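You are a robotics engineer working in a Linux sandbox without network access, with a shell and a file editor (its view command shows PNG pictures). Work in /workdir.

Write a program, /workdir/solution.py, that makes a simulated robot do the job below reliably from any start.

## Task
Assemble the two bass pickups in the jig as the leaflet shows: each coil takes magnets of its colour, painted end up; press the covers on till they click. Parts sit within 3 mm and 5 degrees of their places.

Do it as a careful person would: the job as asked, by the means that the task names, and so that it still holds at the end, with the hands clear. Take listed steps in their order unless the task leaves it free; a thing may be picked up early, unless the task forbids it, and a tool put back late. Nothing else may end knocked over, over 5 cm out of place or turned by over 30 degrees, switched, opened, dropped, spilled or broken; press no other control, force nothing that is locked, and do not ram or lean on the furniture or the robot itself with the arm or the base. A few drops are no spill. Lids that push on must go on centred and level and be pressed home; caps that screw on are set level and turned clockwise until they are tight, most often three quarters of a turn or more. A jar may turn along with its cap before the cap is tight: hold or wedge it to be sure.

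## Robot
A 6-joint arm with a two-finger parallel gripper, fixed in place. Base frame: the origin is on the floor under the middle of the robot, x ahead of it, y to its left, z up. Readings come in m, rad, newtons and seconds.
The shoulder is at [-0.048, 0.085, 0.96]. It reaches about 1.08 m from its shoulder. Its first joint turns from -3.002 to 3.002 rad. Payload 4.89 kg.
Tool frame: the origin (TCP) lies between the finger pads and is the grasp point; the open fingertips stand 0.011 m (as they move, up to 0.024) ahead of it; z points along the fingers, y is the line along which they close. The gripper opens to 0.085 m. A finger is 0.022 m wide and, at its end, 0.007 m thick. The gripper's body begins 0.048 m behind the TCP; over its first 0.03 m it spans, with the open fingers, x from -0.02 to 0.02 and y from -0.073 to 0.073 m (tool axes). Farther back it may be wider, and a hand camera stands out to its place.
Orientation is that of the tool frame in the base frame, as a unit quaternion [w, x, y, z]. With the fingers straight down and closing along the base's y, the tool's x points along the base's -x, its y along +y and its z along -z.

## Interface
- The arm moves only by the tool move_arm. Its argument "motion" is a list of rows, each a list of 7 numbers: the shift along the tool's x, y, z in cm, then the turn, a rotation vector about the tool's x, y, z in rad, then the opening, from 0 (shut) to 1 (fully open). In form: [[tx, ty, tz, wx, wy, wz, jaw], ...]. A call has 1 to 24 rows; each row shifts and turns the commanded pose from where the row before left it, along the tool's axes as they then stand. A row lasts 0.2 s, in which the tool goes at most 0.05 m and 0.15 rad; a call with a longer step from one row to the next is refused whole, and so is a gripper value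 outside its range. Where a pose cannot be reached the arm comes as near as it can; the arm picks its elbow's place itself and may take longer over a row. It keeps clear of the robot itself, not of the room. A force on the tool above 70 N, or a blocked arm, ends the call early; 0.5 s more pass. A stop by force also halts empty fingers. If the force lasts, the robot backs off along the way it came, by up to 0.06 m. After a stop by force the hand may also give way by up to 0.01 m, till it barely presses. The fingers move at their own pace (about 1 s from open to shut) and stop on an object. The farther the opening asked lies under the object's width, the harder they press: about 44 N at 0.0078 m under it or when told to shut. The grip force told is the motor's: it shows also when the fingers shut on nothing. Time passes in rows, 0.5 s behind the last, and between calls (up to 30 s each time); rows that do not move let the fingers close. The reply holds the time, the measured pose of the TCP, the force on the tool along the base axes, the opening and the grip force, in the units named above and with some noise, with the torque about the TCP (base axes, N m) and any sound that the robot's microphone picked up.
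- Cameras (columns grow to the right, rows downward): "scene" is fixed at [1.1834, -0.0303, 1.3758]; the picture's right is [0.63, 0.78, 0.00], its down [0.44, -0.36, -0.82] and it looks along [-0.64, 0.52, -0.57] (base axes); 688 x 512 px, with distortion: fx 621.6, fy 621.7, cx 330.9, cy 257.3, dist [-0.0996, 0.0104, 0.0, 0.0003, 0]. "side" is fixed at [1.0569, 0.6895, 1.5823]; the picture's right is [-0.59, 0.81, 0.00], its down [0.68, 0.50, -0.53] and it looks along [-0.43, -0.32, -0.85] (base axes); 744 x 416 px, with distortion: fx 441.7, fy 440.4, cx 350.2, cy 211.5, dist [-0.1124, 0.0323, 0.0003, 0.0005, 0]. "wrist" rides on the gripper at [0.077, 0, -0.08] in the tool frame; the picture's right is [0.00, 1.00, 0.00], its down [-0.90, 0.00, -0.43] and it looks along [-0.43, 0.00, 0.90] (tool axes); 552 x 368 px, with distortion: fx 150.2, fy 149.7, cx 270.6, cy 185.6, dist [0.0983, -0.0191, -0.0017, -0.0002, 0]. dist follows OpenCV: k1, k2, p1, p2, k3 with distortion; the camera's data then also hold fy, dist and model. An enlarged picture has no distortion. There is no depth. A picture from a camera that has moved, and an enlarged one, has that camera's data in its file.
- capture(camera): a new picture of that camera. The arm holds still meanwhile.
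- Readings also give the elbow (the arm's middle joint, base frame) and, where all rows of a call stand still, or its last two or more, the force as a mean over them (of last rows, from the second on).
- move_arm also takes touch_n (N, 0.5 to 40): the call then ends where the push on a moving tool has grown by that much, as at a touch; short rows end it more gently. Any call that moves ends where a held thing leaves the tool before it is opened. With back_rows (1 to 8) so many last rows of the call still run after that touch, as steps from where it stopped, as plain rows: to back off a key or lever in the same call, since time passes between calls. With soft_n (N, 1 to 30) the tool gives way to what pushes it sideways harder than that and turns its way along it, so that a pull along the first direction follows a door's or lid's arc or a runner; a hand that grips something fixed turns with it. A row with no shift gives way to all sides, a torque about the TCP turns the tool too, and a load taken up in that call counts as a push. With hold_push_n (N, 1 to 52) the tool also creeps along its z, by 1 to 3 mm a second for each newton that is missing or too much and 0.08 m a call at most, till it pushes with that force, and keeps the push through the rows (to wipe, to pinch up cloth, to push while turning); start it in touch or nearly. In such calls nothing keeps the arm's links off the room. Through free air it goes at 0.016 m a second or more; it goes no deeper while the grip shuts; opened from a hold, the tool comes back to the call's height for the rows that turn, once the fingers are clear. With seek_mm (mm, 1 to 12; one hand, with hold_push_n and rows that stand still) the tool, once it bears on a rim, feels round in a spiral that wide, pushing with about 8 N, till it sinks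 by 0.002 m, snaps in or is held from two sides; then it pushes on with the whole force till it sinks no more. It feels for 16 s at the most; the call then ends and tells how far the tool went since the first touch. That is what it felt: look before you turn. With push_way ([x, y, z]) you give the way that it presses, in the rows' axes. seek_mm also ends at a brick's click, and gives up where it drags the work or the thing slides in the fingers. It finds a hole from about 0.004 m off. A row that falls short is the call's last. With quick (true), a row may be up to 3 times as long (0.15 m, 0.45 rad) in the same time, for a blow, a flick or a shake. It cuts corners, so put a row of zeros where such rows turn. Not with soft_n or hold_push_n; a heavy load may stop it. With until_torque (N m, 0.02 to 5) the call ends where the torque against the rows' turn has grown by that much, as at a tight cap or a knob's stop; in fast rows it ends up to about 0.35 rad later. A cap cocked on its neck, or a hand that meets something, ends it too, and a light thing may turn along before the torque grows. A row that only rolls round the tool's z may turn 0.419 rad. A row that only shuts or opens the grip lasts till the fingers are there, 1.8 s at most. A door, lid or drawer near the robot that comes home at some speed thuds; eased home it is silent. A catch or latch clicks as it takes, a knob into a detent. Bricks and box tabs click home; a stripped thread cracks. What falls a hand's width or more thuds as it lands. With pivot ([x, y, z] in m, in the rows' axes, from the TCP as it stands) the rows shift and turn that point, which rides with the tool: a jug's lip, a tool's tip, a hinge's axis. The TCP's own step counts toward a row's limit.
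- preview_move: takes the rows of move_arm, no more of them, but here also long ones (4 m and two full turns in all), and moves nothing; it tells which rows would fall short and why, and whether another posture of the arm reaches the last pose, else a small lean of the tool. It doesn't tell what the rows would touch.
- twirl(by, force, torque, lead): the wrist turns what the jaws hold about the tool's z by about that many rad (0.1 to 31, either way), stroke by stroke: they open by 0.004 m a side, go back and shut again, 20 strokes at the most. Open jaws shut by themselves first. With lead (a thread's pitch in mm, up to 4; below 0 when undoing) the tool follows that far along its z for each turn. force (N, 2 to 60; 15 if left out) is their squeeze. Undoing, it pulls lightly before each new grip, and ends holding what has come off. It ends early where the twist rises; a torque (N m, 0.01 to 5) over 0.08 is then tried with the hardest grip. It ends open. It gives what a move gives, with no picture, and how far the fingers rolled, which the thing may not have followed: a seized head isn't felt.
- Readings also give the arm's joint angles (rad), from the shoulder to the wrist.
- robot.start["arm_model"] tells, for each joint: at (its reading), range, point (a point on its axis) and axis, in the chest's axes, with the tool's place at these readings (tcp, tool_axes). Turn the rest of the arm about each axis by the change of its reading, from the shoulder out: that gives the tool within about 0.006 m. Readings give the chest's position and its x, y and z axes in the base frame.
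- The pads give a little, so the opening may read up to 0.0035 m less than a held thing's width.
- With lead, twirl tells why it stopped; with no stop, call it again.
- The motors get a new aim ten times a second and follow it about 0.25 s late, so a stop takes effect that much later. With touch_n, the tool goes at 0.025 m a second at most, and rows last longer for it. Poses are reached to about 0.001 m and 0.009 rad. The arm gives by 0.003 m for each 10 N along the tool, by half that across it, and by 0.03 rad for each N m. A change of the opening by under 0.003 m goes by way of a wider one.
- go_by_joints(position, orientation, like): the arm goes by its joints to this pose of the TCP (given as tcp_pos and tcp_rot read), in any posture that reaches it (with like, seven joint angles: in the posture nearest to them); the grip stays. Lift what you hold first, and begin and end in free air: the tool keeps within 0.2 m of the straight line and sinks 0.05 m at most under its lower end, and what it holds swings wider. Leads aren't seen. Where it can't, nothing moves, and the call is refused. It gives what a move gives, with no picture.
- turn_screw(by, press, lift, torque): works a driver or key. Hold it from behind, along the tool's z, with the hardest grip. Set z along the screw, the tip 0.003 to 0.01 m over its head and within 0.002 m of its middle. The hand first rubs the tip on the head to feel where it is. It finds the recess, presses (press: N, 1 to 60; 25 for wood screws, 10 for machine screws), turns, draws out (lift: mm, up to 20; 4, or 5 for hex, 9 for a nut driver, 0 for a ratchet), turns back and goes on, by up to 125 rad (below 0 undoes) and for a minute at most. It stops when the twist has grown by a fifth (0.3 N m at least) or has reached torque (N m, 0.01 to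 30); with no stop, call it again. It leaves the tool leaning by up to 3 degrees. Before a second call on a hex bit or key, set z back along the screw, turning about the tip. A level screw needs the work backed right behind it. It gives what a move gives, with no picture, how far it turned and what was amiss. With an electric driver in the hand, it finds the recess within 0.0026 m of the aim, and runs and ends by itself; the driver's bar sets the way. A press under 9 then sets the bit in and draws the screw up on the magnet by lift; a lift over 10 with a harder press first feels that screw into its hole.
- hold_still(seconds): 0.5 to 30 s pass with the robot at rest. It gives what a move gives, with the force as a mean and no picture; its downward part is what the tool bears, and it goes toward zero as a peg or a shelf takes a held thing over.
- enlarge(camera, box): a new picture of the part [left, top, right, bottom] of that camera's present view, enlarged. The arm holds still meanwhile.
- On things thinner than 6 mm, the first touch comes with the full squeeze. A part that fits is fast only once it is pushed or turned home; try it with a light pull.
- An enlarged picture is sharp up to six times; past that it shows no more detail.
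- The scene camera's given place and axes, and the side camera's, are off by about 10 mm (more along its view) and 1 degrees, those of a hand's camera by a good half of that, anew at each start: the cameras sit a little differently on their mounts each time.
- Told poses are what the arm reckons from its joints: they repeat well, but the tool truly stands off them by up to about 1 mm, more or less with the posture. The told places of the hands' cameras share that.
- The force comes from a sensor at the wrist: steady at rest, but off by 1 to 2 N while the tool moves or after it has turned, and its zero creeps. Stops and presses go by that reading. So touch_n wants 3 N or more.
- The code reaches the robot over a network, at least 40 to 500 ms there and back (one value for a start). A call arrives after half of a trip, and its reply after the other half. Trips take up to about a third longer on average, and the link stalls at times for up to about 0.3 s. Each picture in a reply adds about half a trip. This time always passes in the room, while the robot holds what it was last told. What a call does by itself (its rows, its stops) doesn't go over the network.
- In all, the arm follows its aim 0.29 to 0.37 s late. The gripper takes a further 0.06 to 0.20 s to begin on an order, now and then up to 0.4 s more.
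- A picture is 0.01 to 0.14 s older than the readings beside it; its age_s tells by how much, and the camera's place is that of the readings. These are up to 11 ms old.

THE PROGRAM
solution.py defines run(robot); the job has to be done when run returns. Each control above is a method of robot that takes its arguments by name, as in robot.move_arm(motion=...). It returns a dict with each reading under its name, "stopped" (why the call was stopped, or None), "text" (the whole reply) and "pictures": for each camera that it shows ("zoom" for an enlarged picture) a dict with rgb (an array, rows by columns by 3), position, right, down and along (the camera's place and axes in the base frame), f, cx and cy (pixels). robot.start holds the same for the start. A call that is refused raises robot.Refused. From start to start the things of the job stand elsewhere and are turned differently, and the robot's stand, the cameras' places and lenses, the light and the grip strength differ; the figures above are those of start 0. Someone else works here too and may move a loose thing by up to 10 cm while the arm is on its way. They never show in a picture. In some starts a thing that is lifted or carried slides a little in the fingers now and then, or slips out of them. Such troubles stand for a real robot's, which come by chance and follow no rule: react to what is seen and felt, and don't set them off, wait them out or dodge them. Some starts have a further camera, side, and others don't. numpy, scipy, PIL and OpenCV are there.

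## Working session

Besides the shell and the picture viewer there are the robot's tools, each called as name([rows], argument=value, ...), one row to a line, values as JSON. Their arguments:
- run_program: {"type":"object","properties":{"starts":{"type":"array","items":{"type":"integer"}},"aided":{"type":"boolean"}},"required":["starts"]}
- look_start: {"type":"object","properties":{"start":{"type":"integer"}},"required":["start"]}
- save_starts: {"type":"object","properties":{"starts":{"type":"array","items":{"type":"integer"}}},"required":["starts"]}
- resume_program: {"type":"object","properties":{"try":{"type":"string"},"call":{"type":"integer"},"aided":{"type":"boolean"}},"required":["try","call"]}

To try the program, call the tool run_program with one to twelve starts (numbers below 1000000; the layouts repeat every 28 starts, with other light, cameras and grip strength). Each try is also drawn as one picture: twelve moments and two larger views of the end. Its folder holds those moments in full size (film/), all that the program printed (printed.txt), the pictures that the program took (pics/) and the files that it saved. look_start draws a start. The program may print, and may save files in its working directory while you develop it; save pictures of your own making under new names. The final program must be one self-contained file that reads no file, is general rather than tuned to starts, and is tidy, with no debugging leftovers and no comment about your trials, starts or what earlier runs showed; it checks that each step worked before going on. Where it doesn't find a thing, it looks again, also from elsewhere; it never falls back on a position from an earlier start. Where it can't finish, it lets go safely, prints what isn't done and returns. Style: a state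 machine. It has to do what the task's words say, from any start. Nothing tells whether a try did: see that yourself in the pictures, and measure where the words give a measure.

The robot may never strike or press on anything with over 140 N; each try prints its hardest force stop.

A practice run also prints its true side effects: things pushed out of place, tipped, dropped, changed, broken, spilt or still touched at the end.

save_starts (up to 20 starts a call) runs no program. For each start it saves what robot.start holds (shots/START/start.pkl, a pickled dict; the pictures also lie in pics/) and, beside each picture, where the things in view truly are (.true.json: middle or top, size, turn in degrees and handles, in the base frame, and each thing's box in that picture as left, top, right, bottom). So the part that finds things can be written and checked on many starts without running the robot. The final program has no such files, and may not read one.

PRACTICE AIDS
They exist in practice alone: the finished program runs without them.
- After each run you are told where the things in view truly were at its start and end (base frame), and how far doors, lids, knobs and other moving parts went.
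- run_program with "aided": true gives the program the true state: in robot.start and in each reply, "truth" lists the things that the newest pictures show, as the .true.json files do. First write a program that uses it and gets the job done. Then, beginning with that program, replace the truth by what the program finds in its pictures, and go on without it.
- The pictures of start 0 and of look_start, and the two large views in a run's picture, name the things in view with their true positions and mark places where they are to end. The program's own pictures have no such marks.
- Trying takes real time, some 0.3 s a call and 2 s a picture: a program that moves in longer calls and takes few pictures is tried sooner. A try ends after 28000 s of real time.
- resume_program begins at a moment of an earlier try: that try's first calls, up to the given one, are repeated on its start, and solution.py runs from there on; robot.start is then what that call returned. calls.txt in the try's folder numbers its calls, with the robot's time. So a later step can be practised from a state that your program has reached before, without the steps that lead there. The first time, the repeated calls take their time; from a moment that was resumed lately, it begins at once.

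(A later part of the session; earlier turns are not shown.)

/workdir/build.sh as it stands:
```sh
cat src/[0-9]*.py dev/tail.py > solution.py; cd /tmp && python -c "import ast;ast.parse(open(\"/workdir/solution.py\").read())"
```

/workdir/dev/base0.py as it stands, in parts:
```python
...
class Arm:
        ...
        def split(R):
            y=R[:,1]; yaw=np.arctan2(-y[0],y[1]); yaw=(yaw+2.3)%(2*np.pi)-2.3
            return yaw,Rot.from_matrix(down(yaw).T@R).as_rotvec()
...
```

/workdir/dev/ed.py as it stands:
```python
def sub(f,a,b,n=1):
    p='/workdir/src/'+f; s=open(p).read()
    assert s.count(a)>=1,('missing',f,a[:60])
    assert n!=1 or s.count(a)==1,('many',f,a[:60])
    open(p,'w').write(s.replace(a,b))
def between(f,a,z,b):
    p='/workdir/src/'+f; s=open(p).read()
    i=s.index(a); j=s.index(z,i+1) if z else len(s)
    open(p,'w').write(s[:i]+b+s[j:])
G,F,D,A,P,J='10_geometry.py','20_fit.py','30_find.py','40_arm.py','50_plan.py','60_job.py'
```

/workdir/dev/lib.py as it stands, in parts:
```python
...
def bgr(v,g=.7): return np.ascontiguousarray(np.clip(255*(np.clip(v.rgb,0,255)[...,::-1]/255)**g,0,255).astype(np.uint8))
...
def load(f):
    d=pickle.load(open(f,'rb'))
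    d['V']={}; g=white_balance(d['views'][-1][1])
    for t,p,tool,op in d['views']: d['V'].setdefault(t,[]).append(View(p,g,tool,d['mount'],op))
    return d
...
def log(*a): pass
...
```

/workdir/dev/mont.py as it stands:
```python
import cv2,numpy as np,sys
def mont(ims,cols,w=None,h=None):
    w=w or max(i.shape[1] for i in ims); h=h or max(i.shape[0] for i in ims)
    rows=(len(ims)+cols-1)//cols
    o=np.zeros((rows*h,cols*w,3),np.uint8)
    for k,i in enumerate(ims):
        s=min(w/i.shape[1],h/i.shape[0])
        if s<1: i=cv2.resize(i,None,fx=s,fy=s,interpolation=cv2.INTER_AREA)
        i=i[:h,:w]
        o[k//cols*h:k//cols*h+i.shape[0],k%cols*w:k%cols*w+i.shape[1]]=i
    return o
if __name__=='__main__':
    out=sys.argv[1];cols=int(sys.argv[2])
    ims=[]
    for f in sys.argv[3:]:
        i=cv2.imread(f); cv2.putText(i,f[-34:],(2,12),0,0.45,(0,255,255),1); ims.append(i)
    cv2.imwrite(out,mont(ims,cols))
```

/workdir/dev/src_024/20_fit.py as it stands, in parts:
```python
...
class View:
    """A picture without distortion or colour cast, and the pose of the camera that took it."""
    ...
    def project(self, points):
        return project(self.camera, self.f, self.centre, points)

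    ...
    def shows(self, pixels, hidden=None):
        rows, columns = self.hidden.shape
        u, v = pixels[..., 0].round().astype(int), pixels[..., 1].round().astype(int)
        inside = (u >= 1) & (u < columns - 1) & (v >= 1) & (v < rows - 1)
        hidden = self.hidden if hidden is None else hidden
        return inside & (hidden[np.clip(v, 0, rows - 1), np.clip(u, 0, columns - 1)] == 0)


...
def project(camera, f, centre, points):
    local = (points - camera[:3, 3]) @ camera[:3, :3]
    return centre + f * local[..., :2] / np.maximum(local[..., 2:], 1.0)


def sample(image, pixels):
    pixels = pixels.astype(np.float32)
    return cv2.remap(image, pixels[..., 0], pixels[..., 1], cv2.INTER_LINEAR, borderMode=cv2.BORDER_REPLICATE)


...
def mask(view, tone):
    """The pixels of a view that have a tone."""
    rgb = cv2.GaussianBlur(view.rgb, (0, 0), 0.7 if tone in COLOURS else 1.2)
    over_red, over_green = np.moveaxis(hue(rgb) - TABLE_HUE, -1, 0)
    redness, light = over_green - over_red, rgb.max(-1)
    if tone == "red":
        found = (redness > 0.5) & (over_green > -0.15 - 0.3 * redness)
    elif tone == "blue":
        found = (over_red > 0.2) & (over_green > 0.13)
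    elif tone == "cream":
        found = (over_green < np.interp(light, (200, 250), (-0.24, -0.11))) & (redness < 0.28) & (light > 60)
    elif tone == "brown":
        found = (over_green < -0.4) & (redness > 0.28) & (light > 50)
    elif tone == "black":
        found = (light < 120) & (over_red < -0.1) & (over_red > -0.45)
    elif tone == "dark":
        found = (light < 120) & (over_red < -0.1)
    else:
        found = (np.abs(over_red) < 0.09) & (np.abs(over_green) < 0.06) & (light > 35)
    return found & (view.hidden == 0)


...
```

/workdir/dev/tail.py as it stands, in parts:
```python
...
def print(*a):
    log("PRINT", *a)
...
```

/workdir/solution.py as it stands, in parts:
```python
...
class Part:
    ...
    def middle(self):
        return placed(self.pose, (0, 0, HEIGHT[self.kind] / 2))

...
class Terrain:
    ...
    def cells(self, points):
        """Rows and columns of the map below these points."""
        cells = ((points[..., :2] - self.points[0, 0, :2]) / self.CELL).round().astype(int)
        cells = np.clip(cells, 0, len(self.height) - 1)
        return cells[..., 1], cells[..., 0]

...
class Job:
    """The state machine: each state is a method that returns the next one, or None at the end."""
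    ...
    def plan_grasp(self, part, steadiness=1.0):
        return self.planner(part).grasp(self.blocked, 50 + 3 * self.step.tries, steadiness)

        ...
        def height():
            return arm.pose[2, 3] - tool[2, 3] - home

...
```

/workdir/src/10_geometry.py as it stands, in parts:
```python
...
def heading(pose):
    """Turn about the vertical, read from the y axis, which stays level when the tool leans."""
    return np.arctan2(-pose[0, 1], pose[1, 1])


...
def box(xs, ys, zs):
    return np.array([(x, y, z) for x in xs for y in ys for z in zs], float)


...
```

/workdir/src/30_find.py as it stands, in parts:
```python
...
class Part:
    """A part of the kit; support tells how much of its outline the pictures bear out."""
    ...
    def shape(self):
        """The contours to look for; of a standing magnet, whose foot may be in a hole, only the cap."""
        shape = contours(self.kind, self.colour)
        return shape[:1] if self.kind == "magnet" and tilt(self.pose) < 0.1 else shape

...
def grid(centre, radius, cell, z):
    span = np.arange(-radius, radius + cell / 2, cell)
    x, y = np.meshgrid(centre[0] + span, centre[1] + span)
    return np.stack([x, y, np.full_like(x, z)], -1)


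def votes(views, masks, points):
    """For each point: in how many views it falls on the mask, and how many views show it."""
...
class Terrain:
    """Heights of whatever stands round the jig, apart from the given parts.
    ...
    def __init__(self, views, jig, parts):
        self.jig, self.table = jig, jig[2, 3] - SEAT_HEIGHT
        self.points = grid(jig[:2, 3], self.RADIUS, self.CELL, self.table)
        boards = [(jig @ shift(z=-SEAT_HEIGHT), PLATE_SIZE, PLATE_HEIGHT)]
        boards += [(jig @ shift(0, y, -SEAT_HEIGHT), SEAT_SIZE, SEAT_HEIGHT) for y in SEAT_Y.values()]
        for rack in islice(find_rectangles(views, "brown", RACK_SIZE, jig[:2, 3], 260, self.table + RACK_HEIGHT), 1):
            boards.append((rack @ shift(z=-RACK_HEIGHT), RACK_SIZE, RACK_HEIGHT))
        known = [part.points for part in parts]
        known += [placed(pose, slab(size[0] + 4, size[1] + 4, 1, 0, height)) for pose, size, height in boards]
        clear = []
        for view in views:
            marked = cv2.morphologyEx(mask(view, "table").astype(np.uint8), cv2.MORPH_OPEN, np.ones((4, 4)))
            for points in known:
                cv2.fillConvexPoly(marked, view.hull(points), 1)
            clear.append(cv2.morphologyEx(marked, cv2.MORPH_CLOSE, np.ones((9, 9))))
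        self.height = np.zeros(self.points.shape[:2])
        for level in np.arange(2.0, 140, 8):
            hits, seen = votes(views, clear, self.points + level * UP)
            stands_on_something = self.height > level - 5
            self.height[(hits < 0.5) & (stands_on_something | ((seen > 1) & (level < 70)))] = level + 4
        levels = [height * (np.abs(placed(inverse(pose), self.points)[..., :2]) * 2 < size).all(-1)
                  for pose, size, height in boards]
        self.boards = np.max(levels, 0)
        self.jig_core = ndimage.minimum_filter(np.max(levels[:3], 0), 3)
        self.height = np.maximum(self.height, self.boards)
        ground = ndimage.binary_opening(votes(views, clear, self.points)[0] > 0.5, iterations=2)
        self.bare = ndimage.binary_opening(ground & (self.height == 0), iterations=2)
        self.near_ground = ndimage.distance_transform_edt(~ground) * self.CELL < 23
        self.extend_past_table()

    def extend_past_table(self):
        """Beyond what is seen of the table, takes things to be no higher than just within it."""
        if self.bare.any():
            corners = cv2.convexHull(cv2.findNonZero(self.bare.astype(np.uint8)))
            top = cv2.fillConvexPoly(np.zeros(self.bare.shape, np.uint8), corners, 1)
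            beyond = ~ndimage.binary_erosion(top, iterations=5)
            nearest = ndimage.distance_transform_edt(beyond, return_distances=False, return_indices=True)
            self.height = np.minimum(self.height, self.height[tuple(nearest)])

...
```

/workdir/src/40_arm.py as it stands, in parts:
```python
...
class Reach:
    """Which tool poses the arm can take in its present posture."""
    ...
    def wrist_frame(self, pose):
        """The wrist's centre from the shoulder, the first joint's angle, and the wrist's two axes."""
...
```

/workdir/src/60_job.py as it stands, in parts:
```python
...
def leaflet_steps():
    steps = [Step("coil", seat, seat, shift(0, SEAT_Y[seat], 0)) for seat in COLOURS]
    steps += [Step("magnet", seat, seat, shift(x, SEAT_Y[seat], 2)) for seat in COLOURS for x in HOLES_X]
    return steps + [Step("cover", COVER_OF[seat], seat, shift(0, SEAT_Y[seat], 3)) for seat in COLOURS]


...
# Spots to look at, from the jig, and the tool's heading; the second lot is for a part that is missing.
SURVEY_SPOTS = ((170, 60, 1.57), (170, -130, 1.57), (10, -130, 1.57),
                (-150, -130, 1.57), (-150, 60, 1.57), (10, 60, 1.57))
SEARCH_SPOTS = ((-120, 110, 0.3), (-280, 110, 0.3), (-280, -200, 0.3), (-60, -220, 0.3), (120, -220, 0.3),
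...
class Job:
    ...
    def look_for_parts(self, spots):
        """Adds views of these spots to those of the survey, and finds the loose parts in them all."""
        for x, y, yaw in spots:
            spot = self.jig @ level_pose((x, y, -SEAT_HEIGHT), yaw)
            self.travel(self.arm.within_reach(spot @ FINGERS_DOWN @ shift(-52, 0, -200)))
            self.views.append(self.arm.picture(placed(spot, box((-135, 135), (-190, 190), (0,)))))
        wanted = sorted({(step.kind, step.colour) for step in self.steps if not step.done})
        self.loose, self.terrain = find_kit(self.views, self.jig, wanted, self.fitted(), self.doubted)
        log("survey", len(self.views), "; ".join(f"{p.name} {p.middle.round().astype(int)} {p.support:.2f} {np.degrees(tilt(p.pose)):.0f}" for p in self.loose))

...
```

View /workdir/runs/028_start83/film.png

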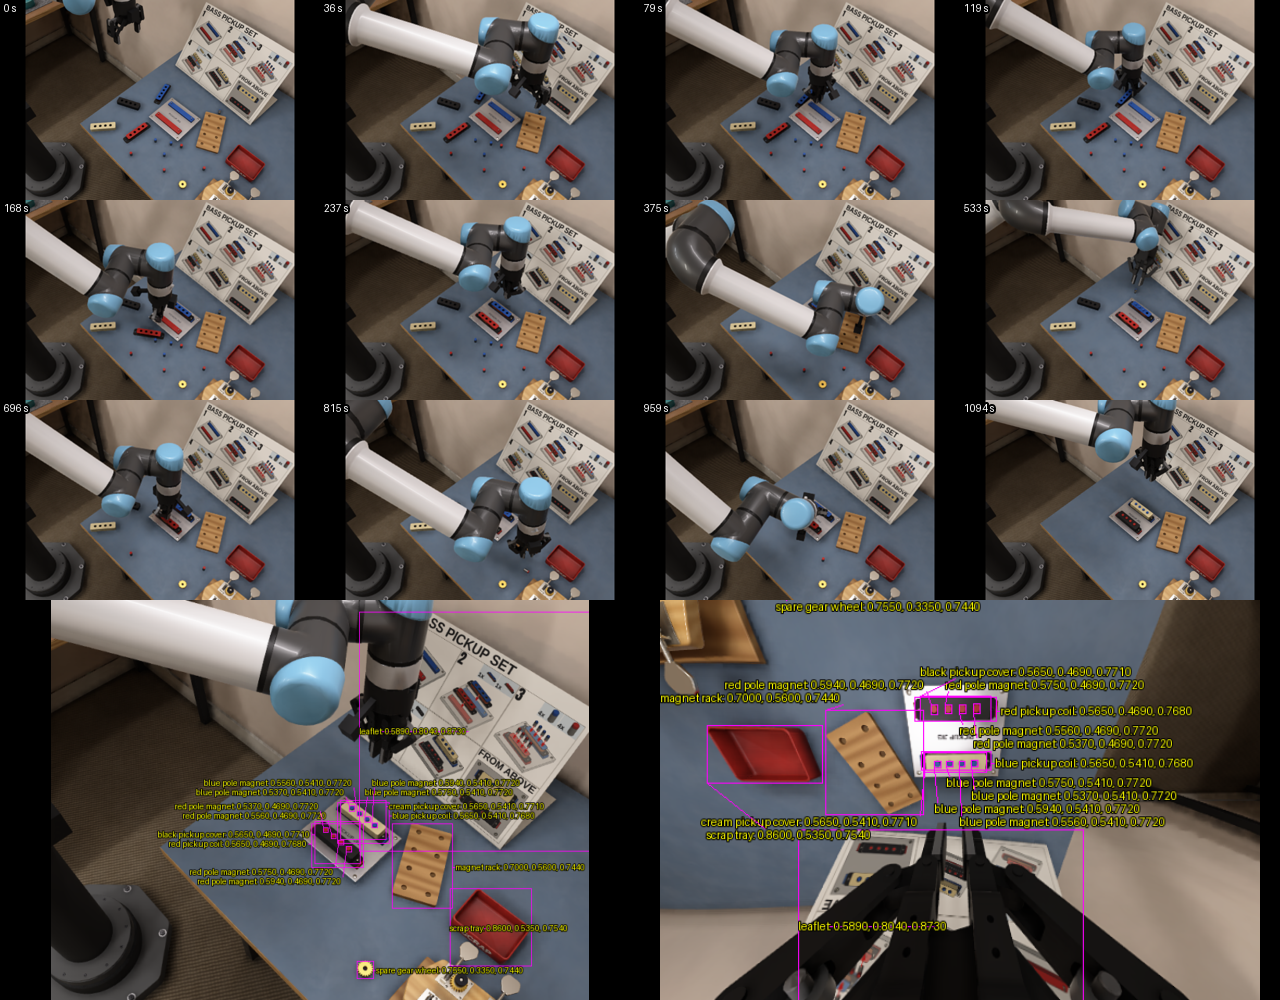

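```bash
cd /workdir && cat > /tmp/t3.py <<'E'
exec(open('/workdir/dev/lib.py').read())
for n in ('scene','side','wrist'):
    try:
        for t in json.load(open(f'/workdir/shots/27/pics/000_{n}.true.json'))['things']:
            if t['name']=='leaflet': print(t)
    except Exception as e: print(e)
d=pickle.load(open('runs/028_start83/data.pkl','rb')); jig=d['jig']
R=Reach(pickle.load(open('shots/27/start.pkl','rb')))
W={t:View(p,d['gains'],tool,d['mount'],op) for t,p,tool,op,h in d['views'] if 195<t<270}
for t in (200,203,235,265,269):
    if t in W:
        v=W[t]; print(t,v.tool[:3,3],v.tool[:3,2],heading(v.tool))
        wrist,_,s,o=R.wrist_frame(v.tool); print(R.shoulder+np.cumsum([wrist,-R.wrist*o,R.forearm_offset*s],0))
print(sorted(W))
st=leaflet_steps(); fitted=[Part(s.kind,s.colour,jig@s.place) for s in st[:5]]
T=Terrain([W[k] for k in (215,217,219,221,223,225)],jig,fitted)
h=cv2.applyColorMap(np.clip(T.height*1.8,0,255).astype(np.uint8),cv2.COLORMAP_JET)[::-1]
cv2.imwrite('/tmp/m.png',mont([cv2.resize(h,None,fx=3,fy=3,interpolation=0),bgr(W[235]),bgr(W[200]),bgr(W[203])],2))
E
timeout 200 python /tmp/t3.py
```

```text
200 [668.4 647.8 813.4] [-0.09  0.4  -0.91] 1.0209460520680271
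[[ 689.34  550.71 1034.12]
 [ 605.49  498.35 1019.04]
 [ 672.63  390.85 1019.04]]
203 [668.2 648.1 803.2] [-0.08  0.4  -0.91] 1.7727638350841308
[[ 687.12  551.41 1024.28]
 [ 603.49  498.94 1008.49]
 [ 670.85  391.57 1008.49]]
235 [471.6 626.7 810.9] [ 0.03 -0.63 -0.78] -0.052451906031333685
[[ 465.34  778.38  999.41]
 [ 415.25  710.15 1052.64]
 [ 517.42  635.15 1052.64]]
265 [469.  627.1 810.6] [ 0.21 -0.61 -0.76] 0.23849685482167185
[[ 418.    774.9   995.35]
 [ 368.44  700.93 1040.85]
 [ 473.74  630.39 1040.85]]
269 [468.9 625.9 800.6] [ 0.2  -0.61 -0.77] -1.2424015777326256
[[ 419.4   772.64  986.6 ]
 [ 369.51  698.64 1031.71]
 [ 474.61  627.8  1031.71]]
[197, 200, 203, 215, 217, 219, 221, 223, 225, 227, 229, 231, 235, 243, 245, 247, 249, 251, 253, 255, 257, 259, 261, 265, 269]
```

View /tmp/m.png

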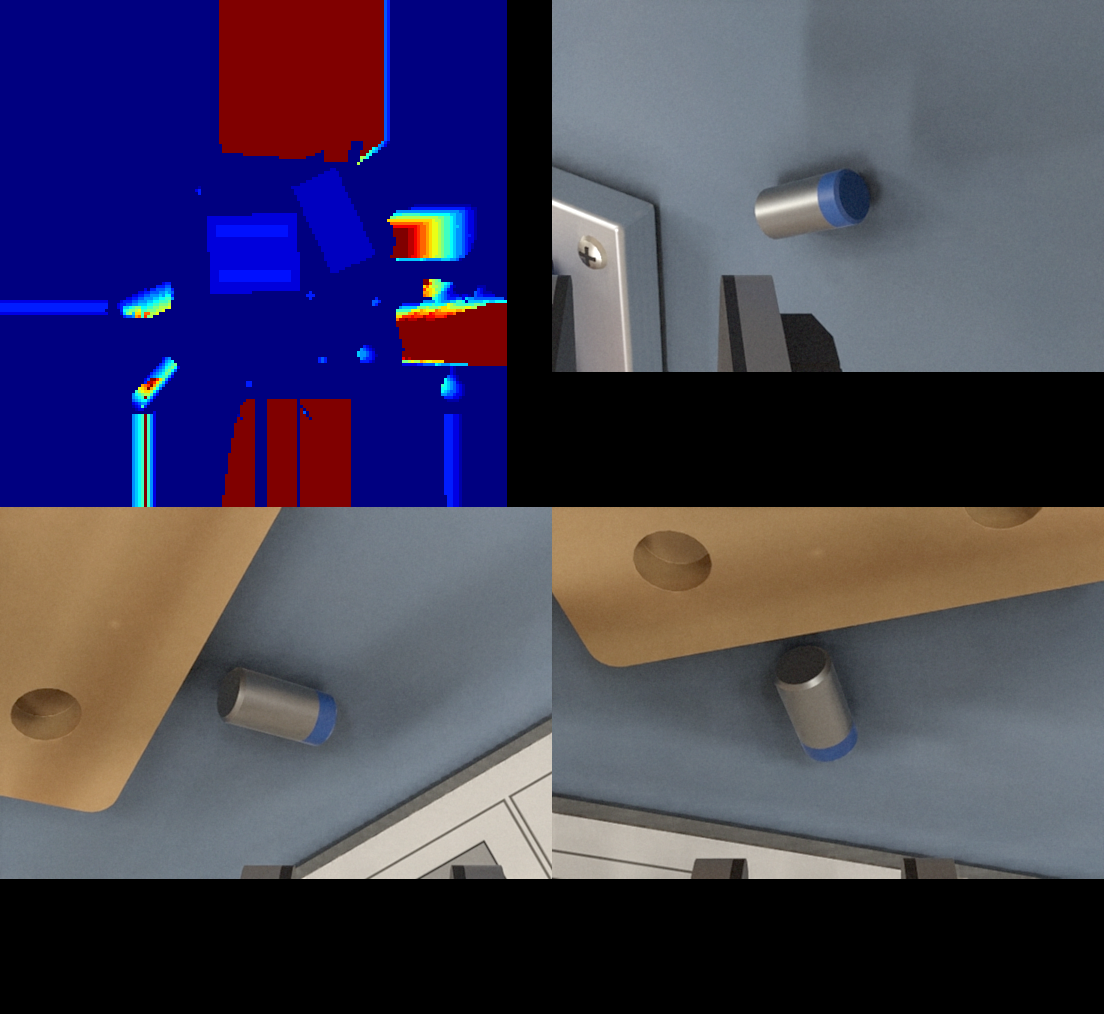

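```bash
cd /workdir && cat > /tmp/t4.py <<'E'
exec(open('/workdir/dev/lib.py').read())
import os
L={}
for f in glob.glob('shots/*/pics/000_*.true.json'):
    for t in json.load(open(f))['things']:
        if 'leaflet' in t['name']: L[int(f.split('/')[1])]=t
print(len(L), list(L.values())[:2])
ims=[]
for run in sorted(glob.glob('runs/028_*')):
    d=pickle.load(open(run+'/data.pkl','rb')); jig=d['jig']
    call=int([l for l in open(run+'/log.txt') if 'survey 6' in l][0].split(']')[0][1:])
    V=[View(p,d['gains'],tool,d['mount'],op) for t,p,tool,op,h in [v for v in d['views'] if v[0]<=call][-6:]]
    T=Terrain(V,jig,[])
    h=cv2.applyColorMap(np.clip(T.height*1.8,0,255).astype(np.uint8),cv2.COLORMAP_JET)[::-1]
    P=grid(jig[:2,3],420,2.5,T.table); acc=np.zeros(P.shape); n=np.zeros(P.shape[:2])
    for v in V:
        px=v.project(P); s=v.shows(px); acc+=sample(v.rgb,px)*s[...,None]; n+=s
    o=np.clip(acc/np.maximum(n,1)[...,None],0,255).astype(np.uint8)[::-1,:,::-1]
    ims+=[cv2.resize(h,(300,300),interpolation=0),cv2.resize(o,(300,300))]; mask.cache_clear()
cv2.imwrite('/tmp/m.png',np.vstack([np.hstack(ims[k:k+4]) for k in range(0,20,4)]))
E
timeout 400 python /tmp/t4.py
```

```text
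2 [{'name': 'leaflet', 'centre': [0.595, 0.727, 0.873], 'size': [0.42, 0.193, 0.265], 'yaw': 10.0, 'tilt': 0, 'foot_top_z': [0.74, 1.005], 'box': [421, 81, 697, 395]}, {'name': 'leaflet', 'centre': [0.469, 0.712, 0.873], 'size': [0.42, 0.193, 0.265], 'yaw': -1.0, 'tilt': 0, 'foot_top_z': [0.74, 1.005], 'box': [419, 118, 676, 419]}]
```

View /tmp/m.png

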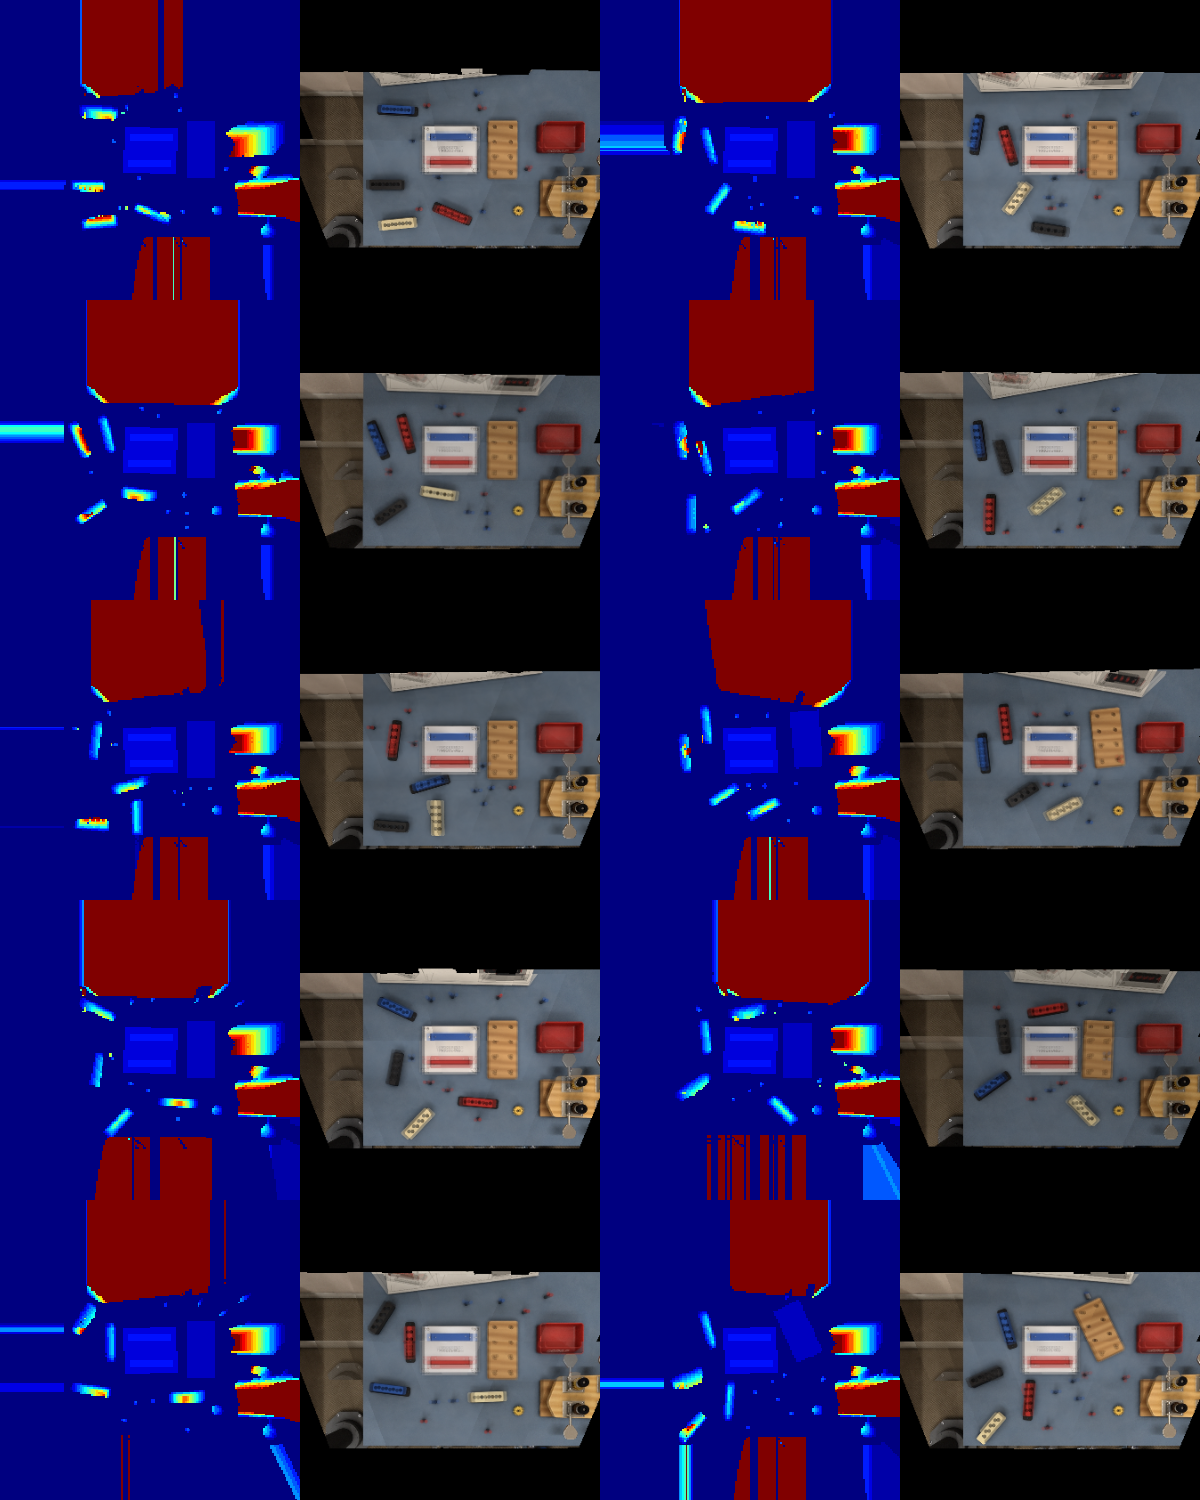

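```bash
cd /workdir && cat > /tmp/t5.py <<'E'
exec(open('/workdir/dev/lib.py').read())
run='runs/028_start83'
d=pickle.load(open(run+'/data.pkl','rb')); jig=d['jig']
call=int([l for l in open(run+'/log.txt') if 'survey 6' in l][0].split(']')[0][1:])
V=[View(p,d['gains'],tool,d['mount'],op) for t,p,tool,op,h in [v for v in d['views'] if v[0]<=call][-6:]]
print([(v.rgb.shape,round(v.f)) for v in V]); print(sorted({v[1]['rgb'].shape for v in d['views']}))
cv2.imwrite('/tmp/m.png',mont([bgr(v) for v in V],2))
E
timeout 100 python /tmp/t5.py
```

```text
[((372, 552, 3), 320), ((372, 552, 3), 299), ((372, 552, 3), 300), ((372, 552, 3), 299), ((372, 552, 3), 298), ((372, 552, 3), 300)]
[(372, 552, 3)]
```

View /tmp/m.png

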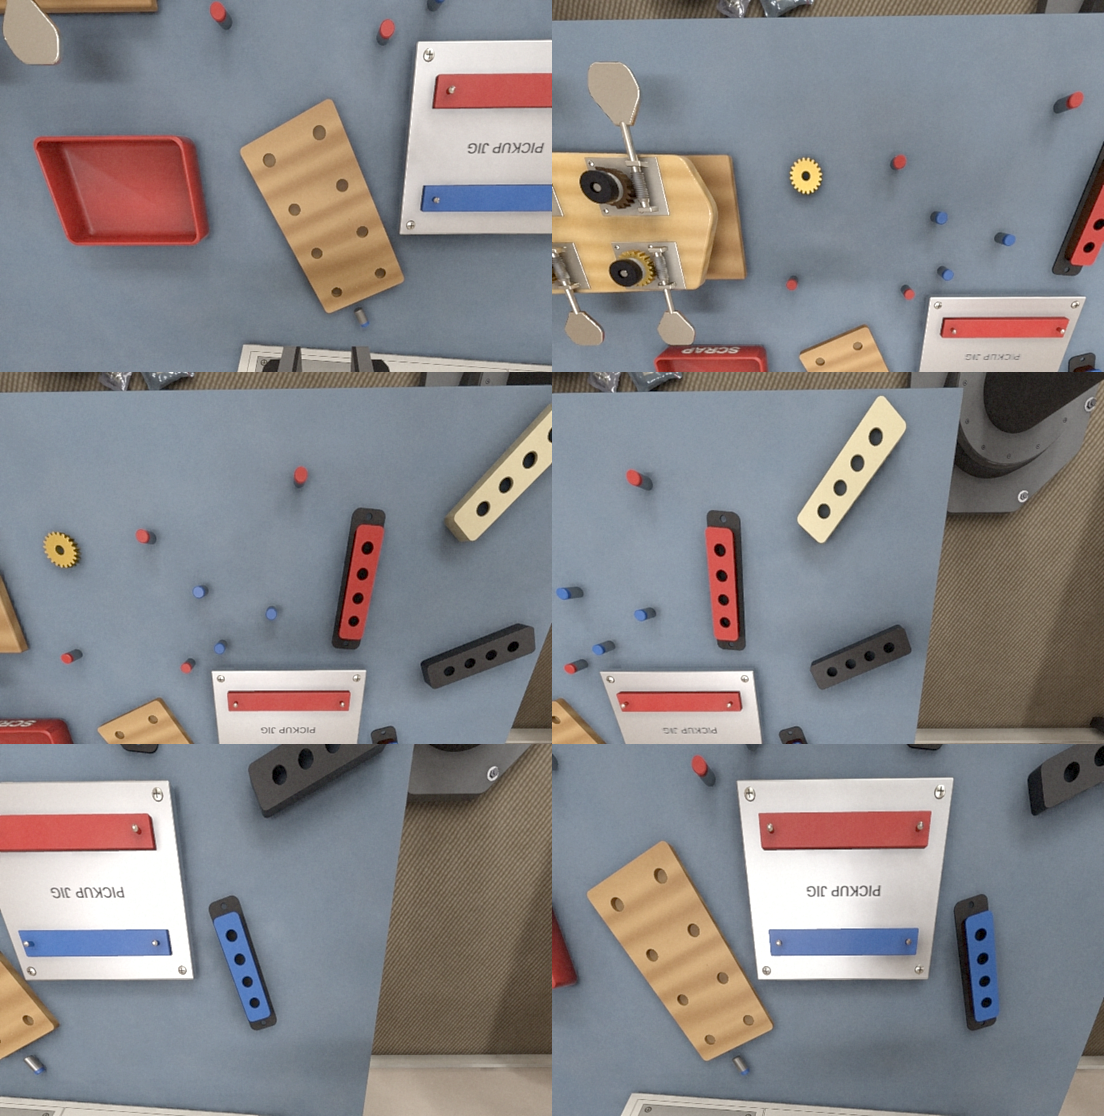

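```bash
cd /workdir && python - <<'E'
exec(open('dev/ed.py').read())
sub(F,'''    elif tone == "black":
        found = (light < 120) & (over_red < -0.1) & (over_red > -0.45)
''','''    elif tone in ("black", "paper"):
        found = ((light < 120) == (tone == "black")) & (over_red < -0.1) & (over_red > -0.45)
''')
sub(D,'''        self.extend_past_table()

    def extend_past_table(self):
        """Beyond what is seen of the table, takes things to be no higher than just within it."""
''','''        self.extend_past_table(views)

    def extend_past_table(self, views):
        """Beyond what is seen of the table and the leaflet, takes things to be no higher than just within."""
''')
sub(D,'''            beyond = ~ndimage.binary_erosion(top, iterations=5)
''','''            paper = votes(views, [mask(view, "paper") for view in views], self.points)[0] > 0.5
            beyond = ~ndimage.binary_erosion(top, iterations=8) & ~ndimage.binary_opening(paper, np.ones((2, 2)))
''')
sub(J,'''SURVEY_SPOTS = ((170, 60, 1.57), (170, -130, 1.57), (10, -130, 1.57),
                (-150, -130, 1.57), (-150, 60, 1.57), (10, 60, 1.57))''','''SURVEY_SPOTS = ((170, 80, 1.57), (170, -130, 1.57), (10, -130, 1.57),
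                (-150, -130, 1.57), (-150, 80, 1.57), (10, 80, 1.57))''')
sub(J,'box((-135, 135), (-190, 190), (0,))','box((-135, 170), (-190, 190), (0,))')
E
timeout 400 python /tmp/t4.py >/dev/null
```

```text
(no output)
```

View /tmp/m.png

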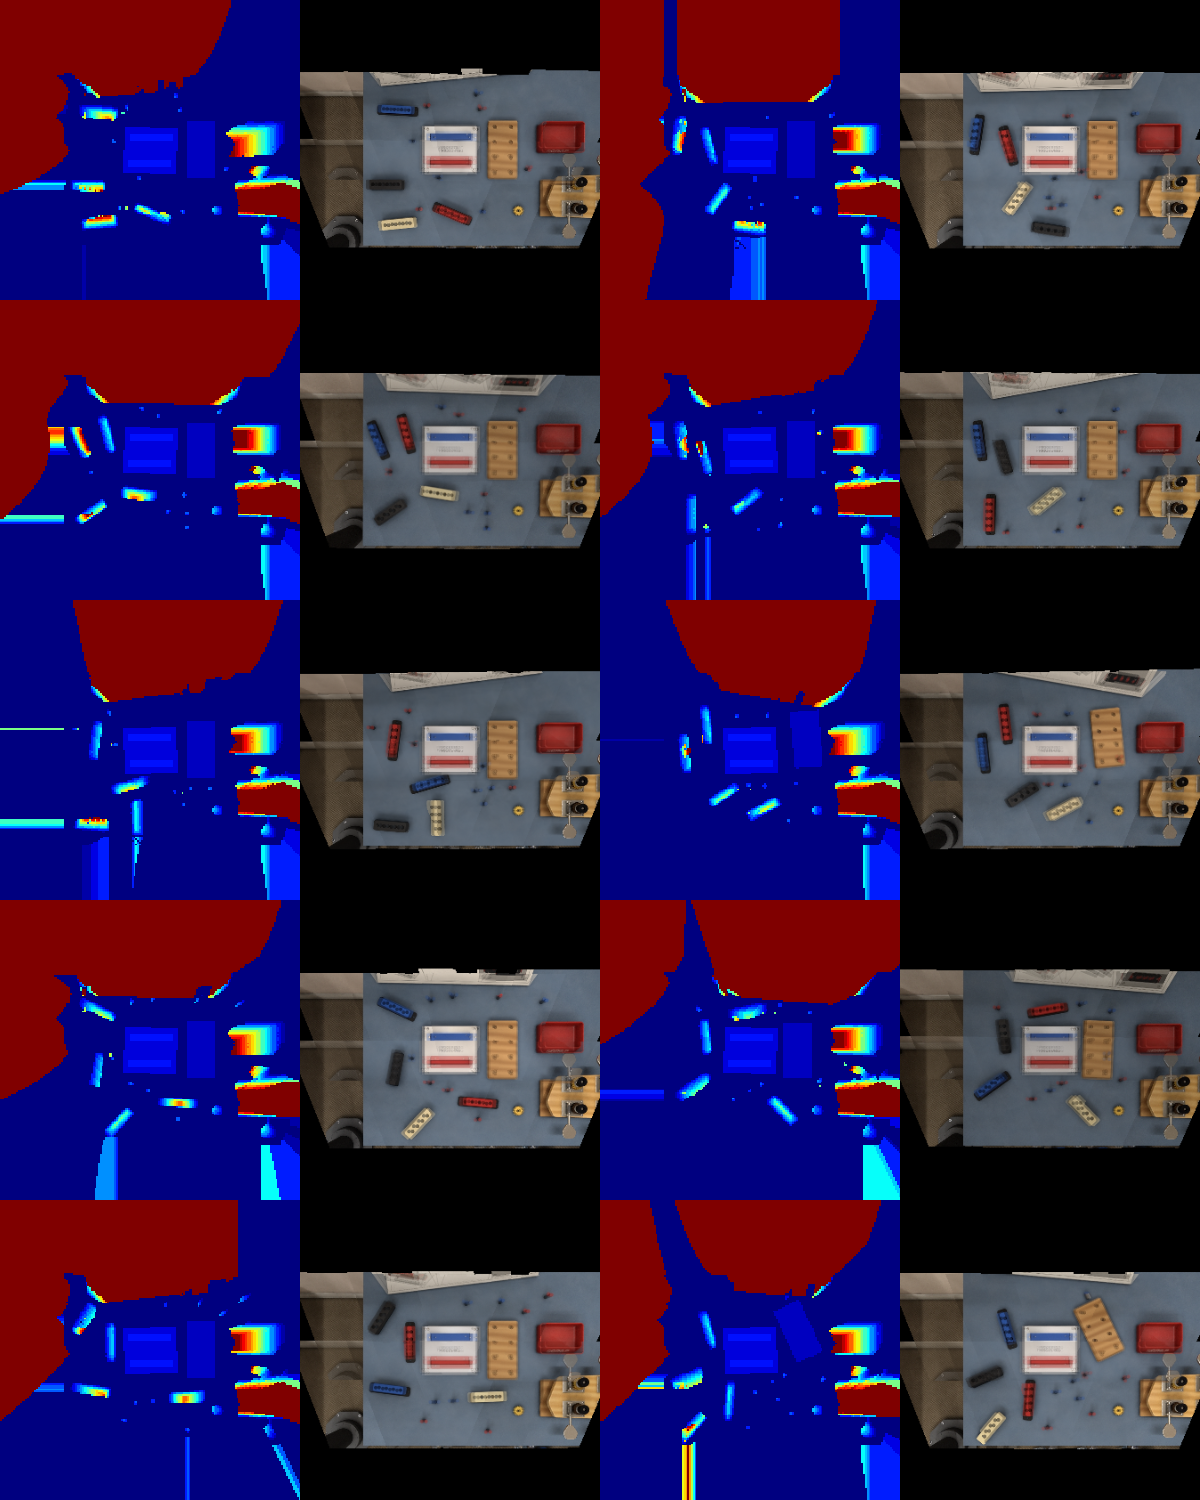

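```bash
cd /workdir && python - <<'E'
exec(open('dev/ed.py').read())
sub(D,'''            beyond = ~ndimage.binary_erosion(top, iterations=8) & ~ndimage.binary_opening(paper, np.ones((2, 2)))
''','''            leaflet = ndimage.binary_propagation(paper & ndimage.binary_erosion(top), mask=paper)
            beyond = ~ndimage.binary_erosion(top, iterations=8) & ~leaflet
''')
E
timeout 400 python /tmp/t4.py >/dev/null; python -c "
import cv2; m=cv2.imread('/tmp/m.png'); cv2.imwrite('/tmp/m.png',cv2.resize(m,None,fx=.66,fy=.66,interpolation=cv2.INTER_AREA))"
```

```text
(no output)
```

View /tmp/m.png

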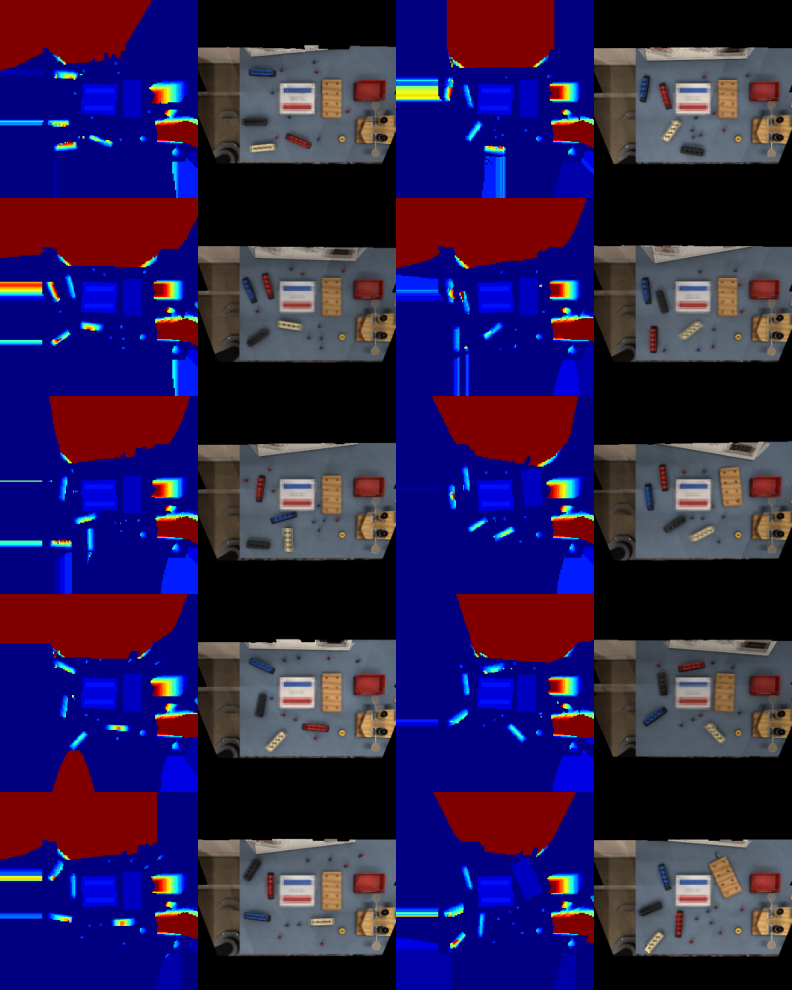

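```bash
cd /workdir && python - <<'E'
exec(open('dev/ed.py').read())
between(D,'        self.extend_past_table(views)','    def cells','''        self.extend_past_table(~ground & (votes(views, [mask(v, "paper") for v in views], self.points)[0] > 0.5))

    def extend_past_table(self, paper):
        """Beyond what is seen of the table and the leaflet, takes things to be no higher than just within."""
        if self.bare.any():
            corners = cv2.convexHull(cv2.findNonZero(self.bare.astype(np.uint8)))
            top = cv2.fillConvexPoly(np.zeros(self.bare.shape, np.uint8), corners, 1)
            inner = ndimage.binary_erosion(top, iterations=8)
            beyond = ~ndimage.binary_propagation(inner, mask=ndimage.binary_opening(paper, np.ones((2, 2))))
            nearest = ndimage.distance_transform_edt(beyond, return_distances=False, return_indices=True)
            self.height = np.minimum(self.height, self.height[tuple(nearest)])

''')
E
cat > dev/onlysurvey.py <<'E'
def choose(self):
    h = cv2.applyColorMap(np.clip(self.terrain.height * 1.8, 0, 255).astype(np.uint8), cv2.COLORMAP_JET)
    for p in self.loose:
        r, c = self.terrain.cells(p.points); h[r, c] = 255
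        plan = self.plan_grasp(p); log("plan", p.name, p.middle.round(), round(p.support, 2), plan and round(plan.cost))
    cv2.imwrite('terrain.png', h[::-1])
Job.choose = choose
E
sh build.sh; cat dev/onlysurvey.py >> solution.py
```

```text
(no output)
```

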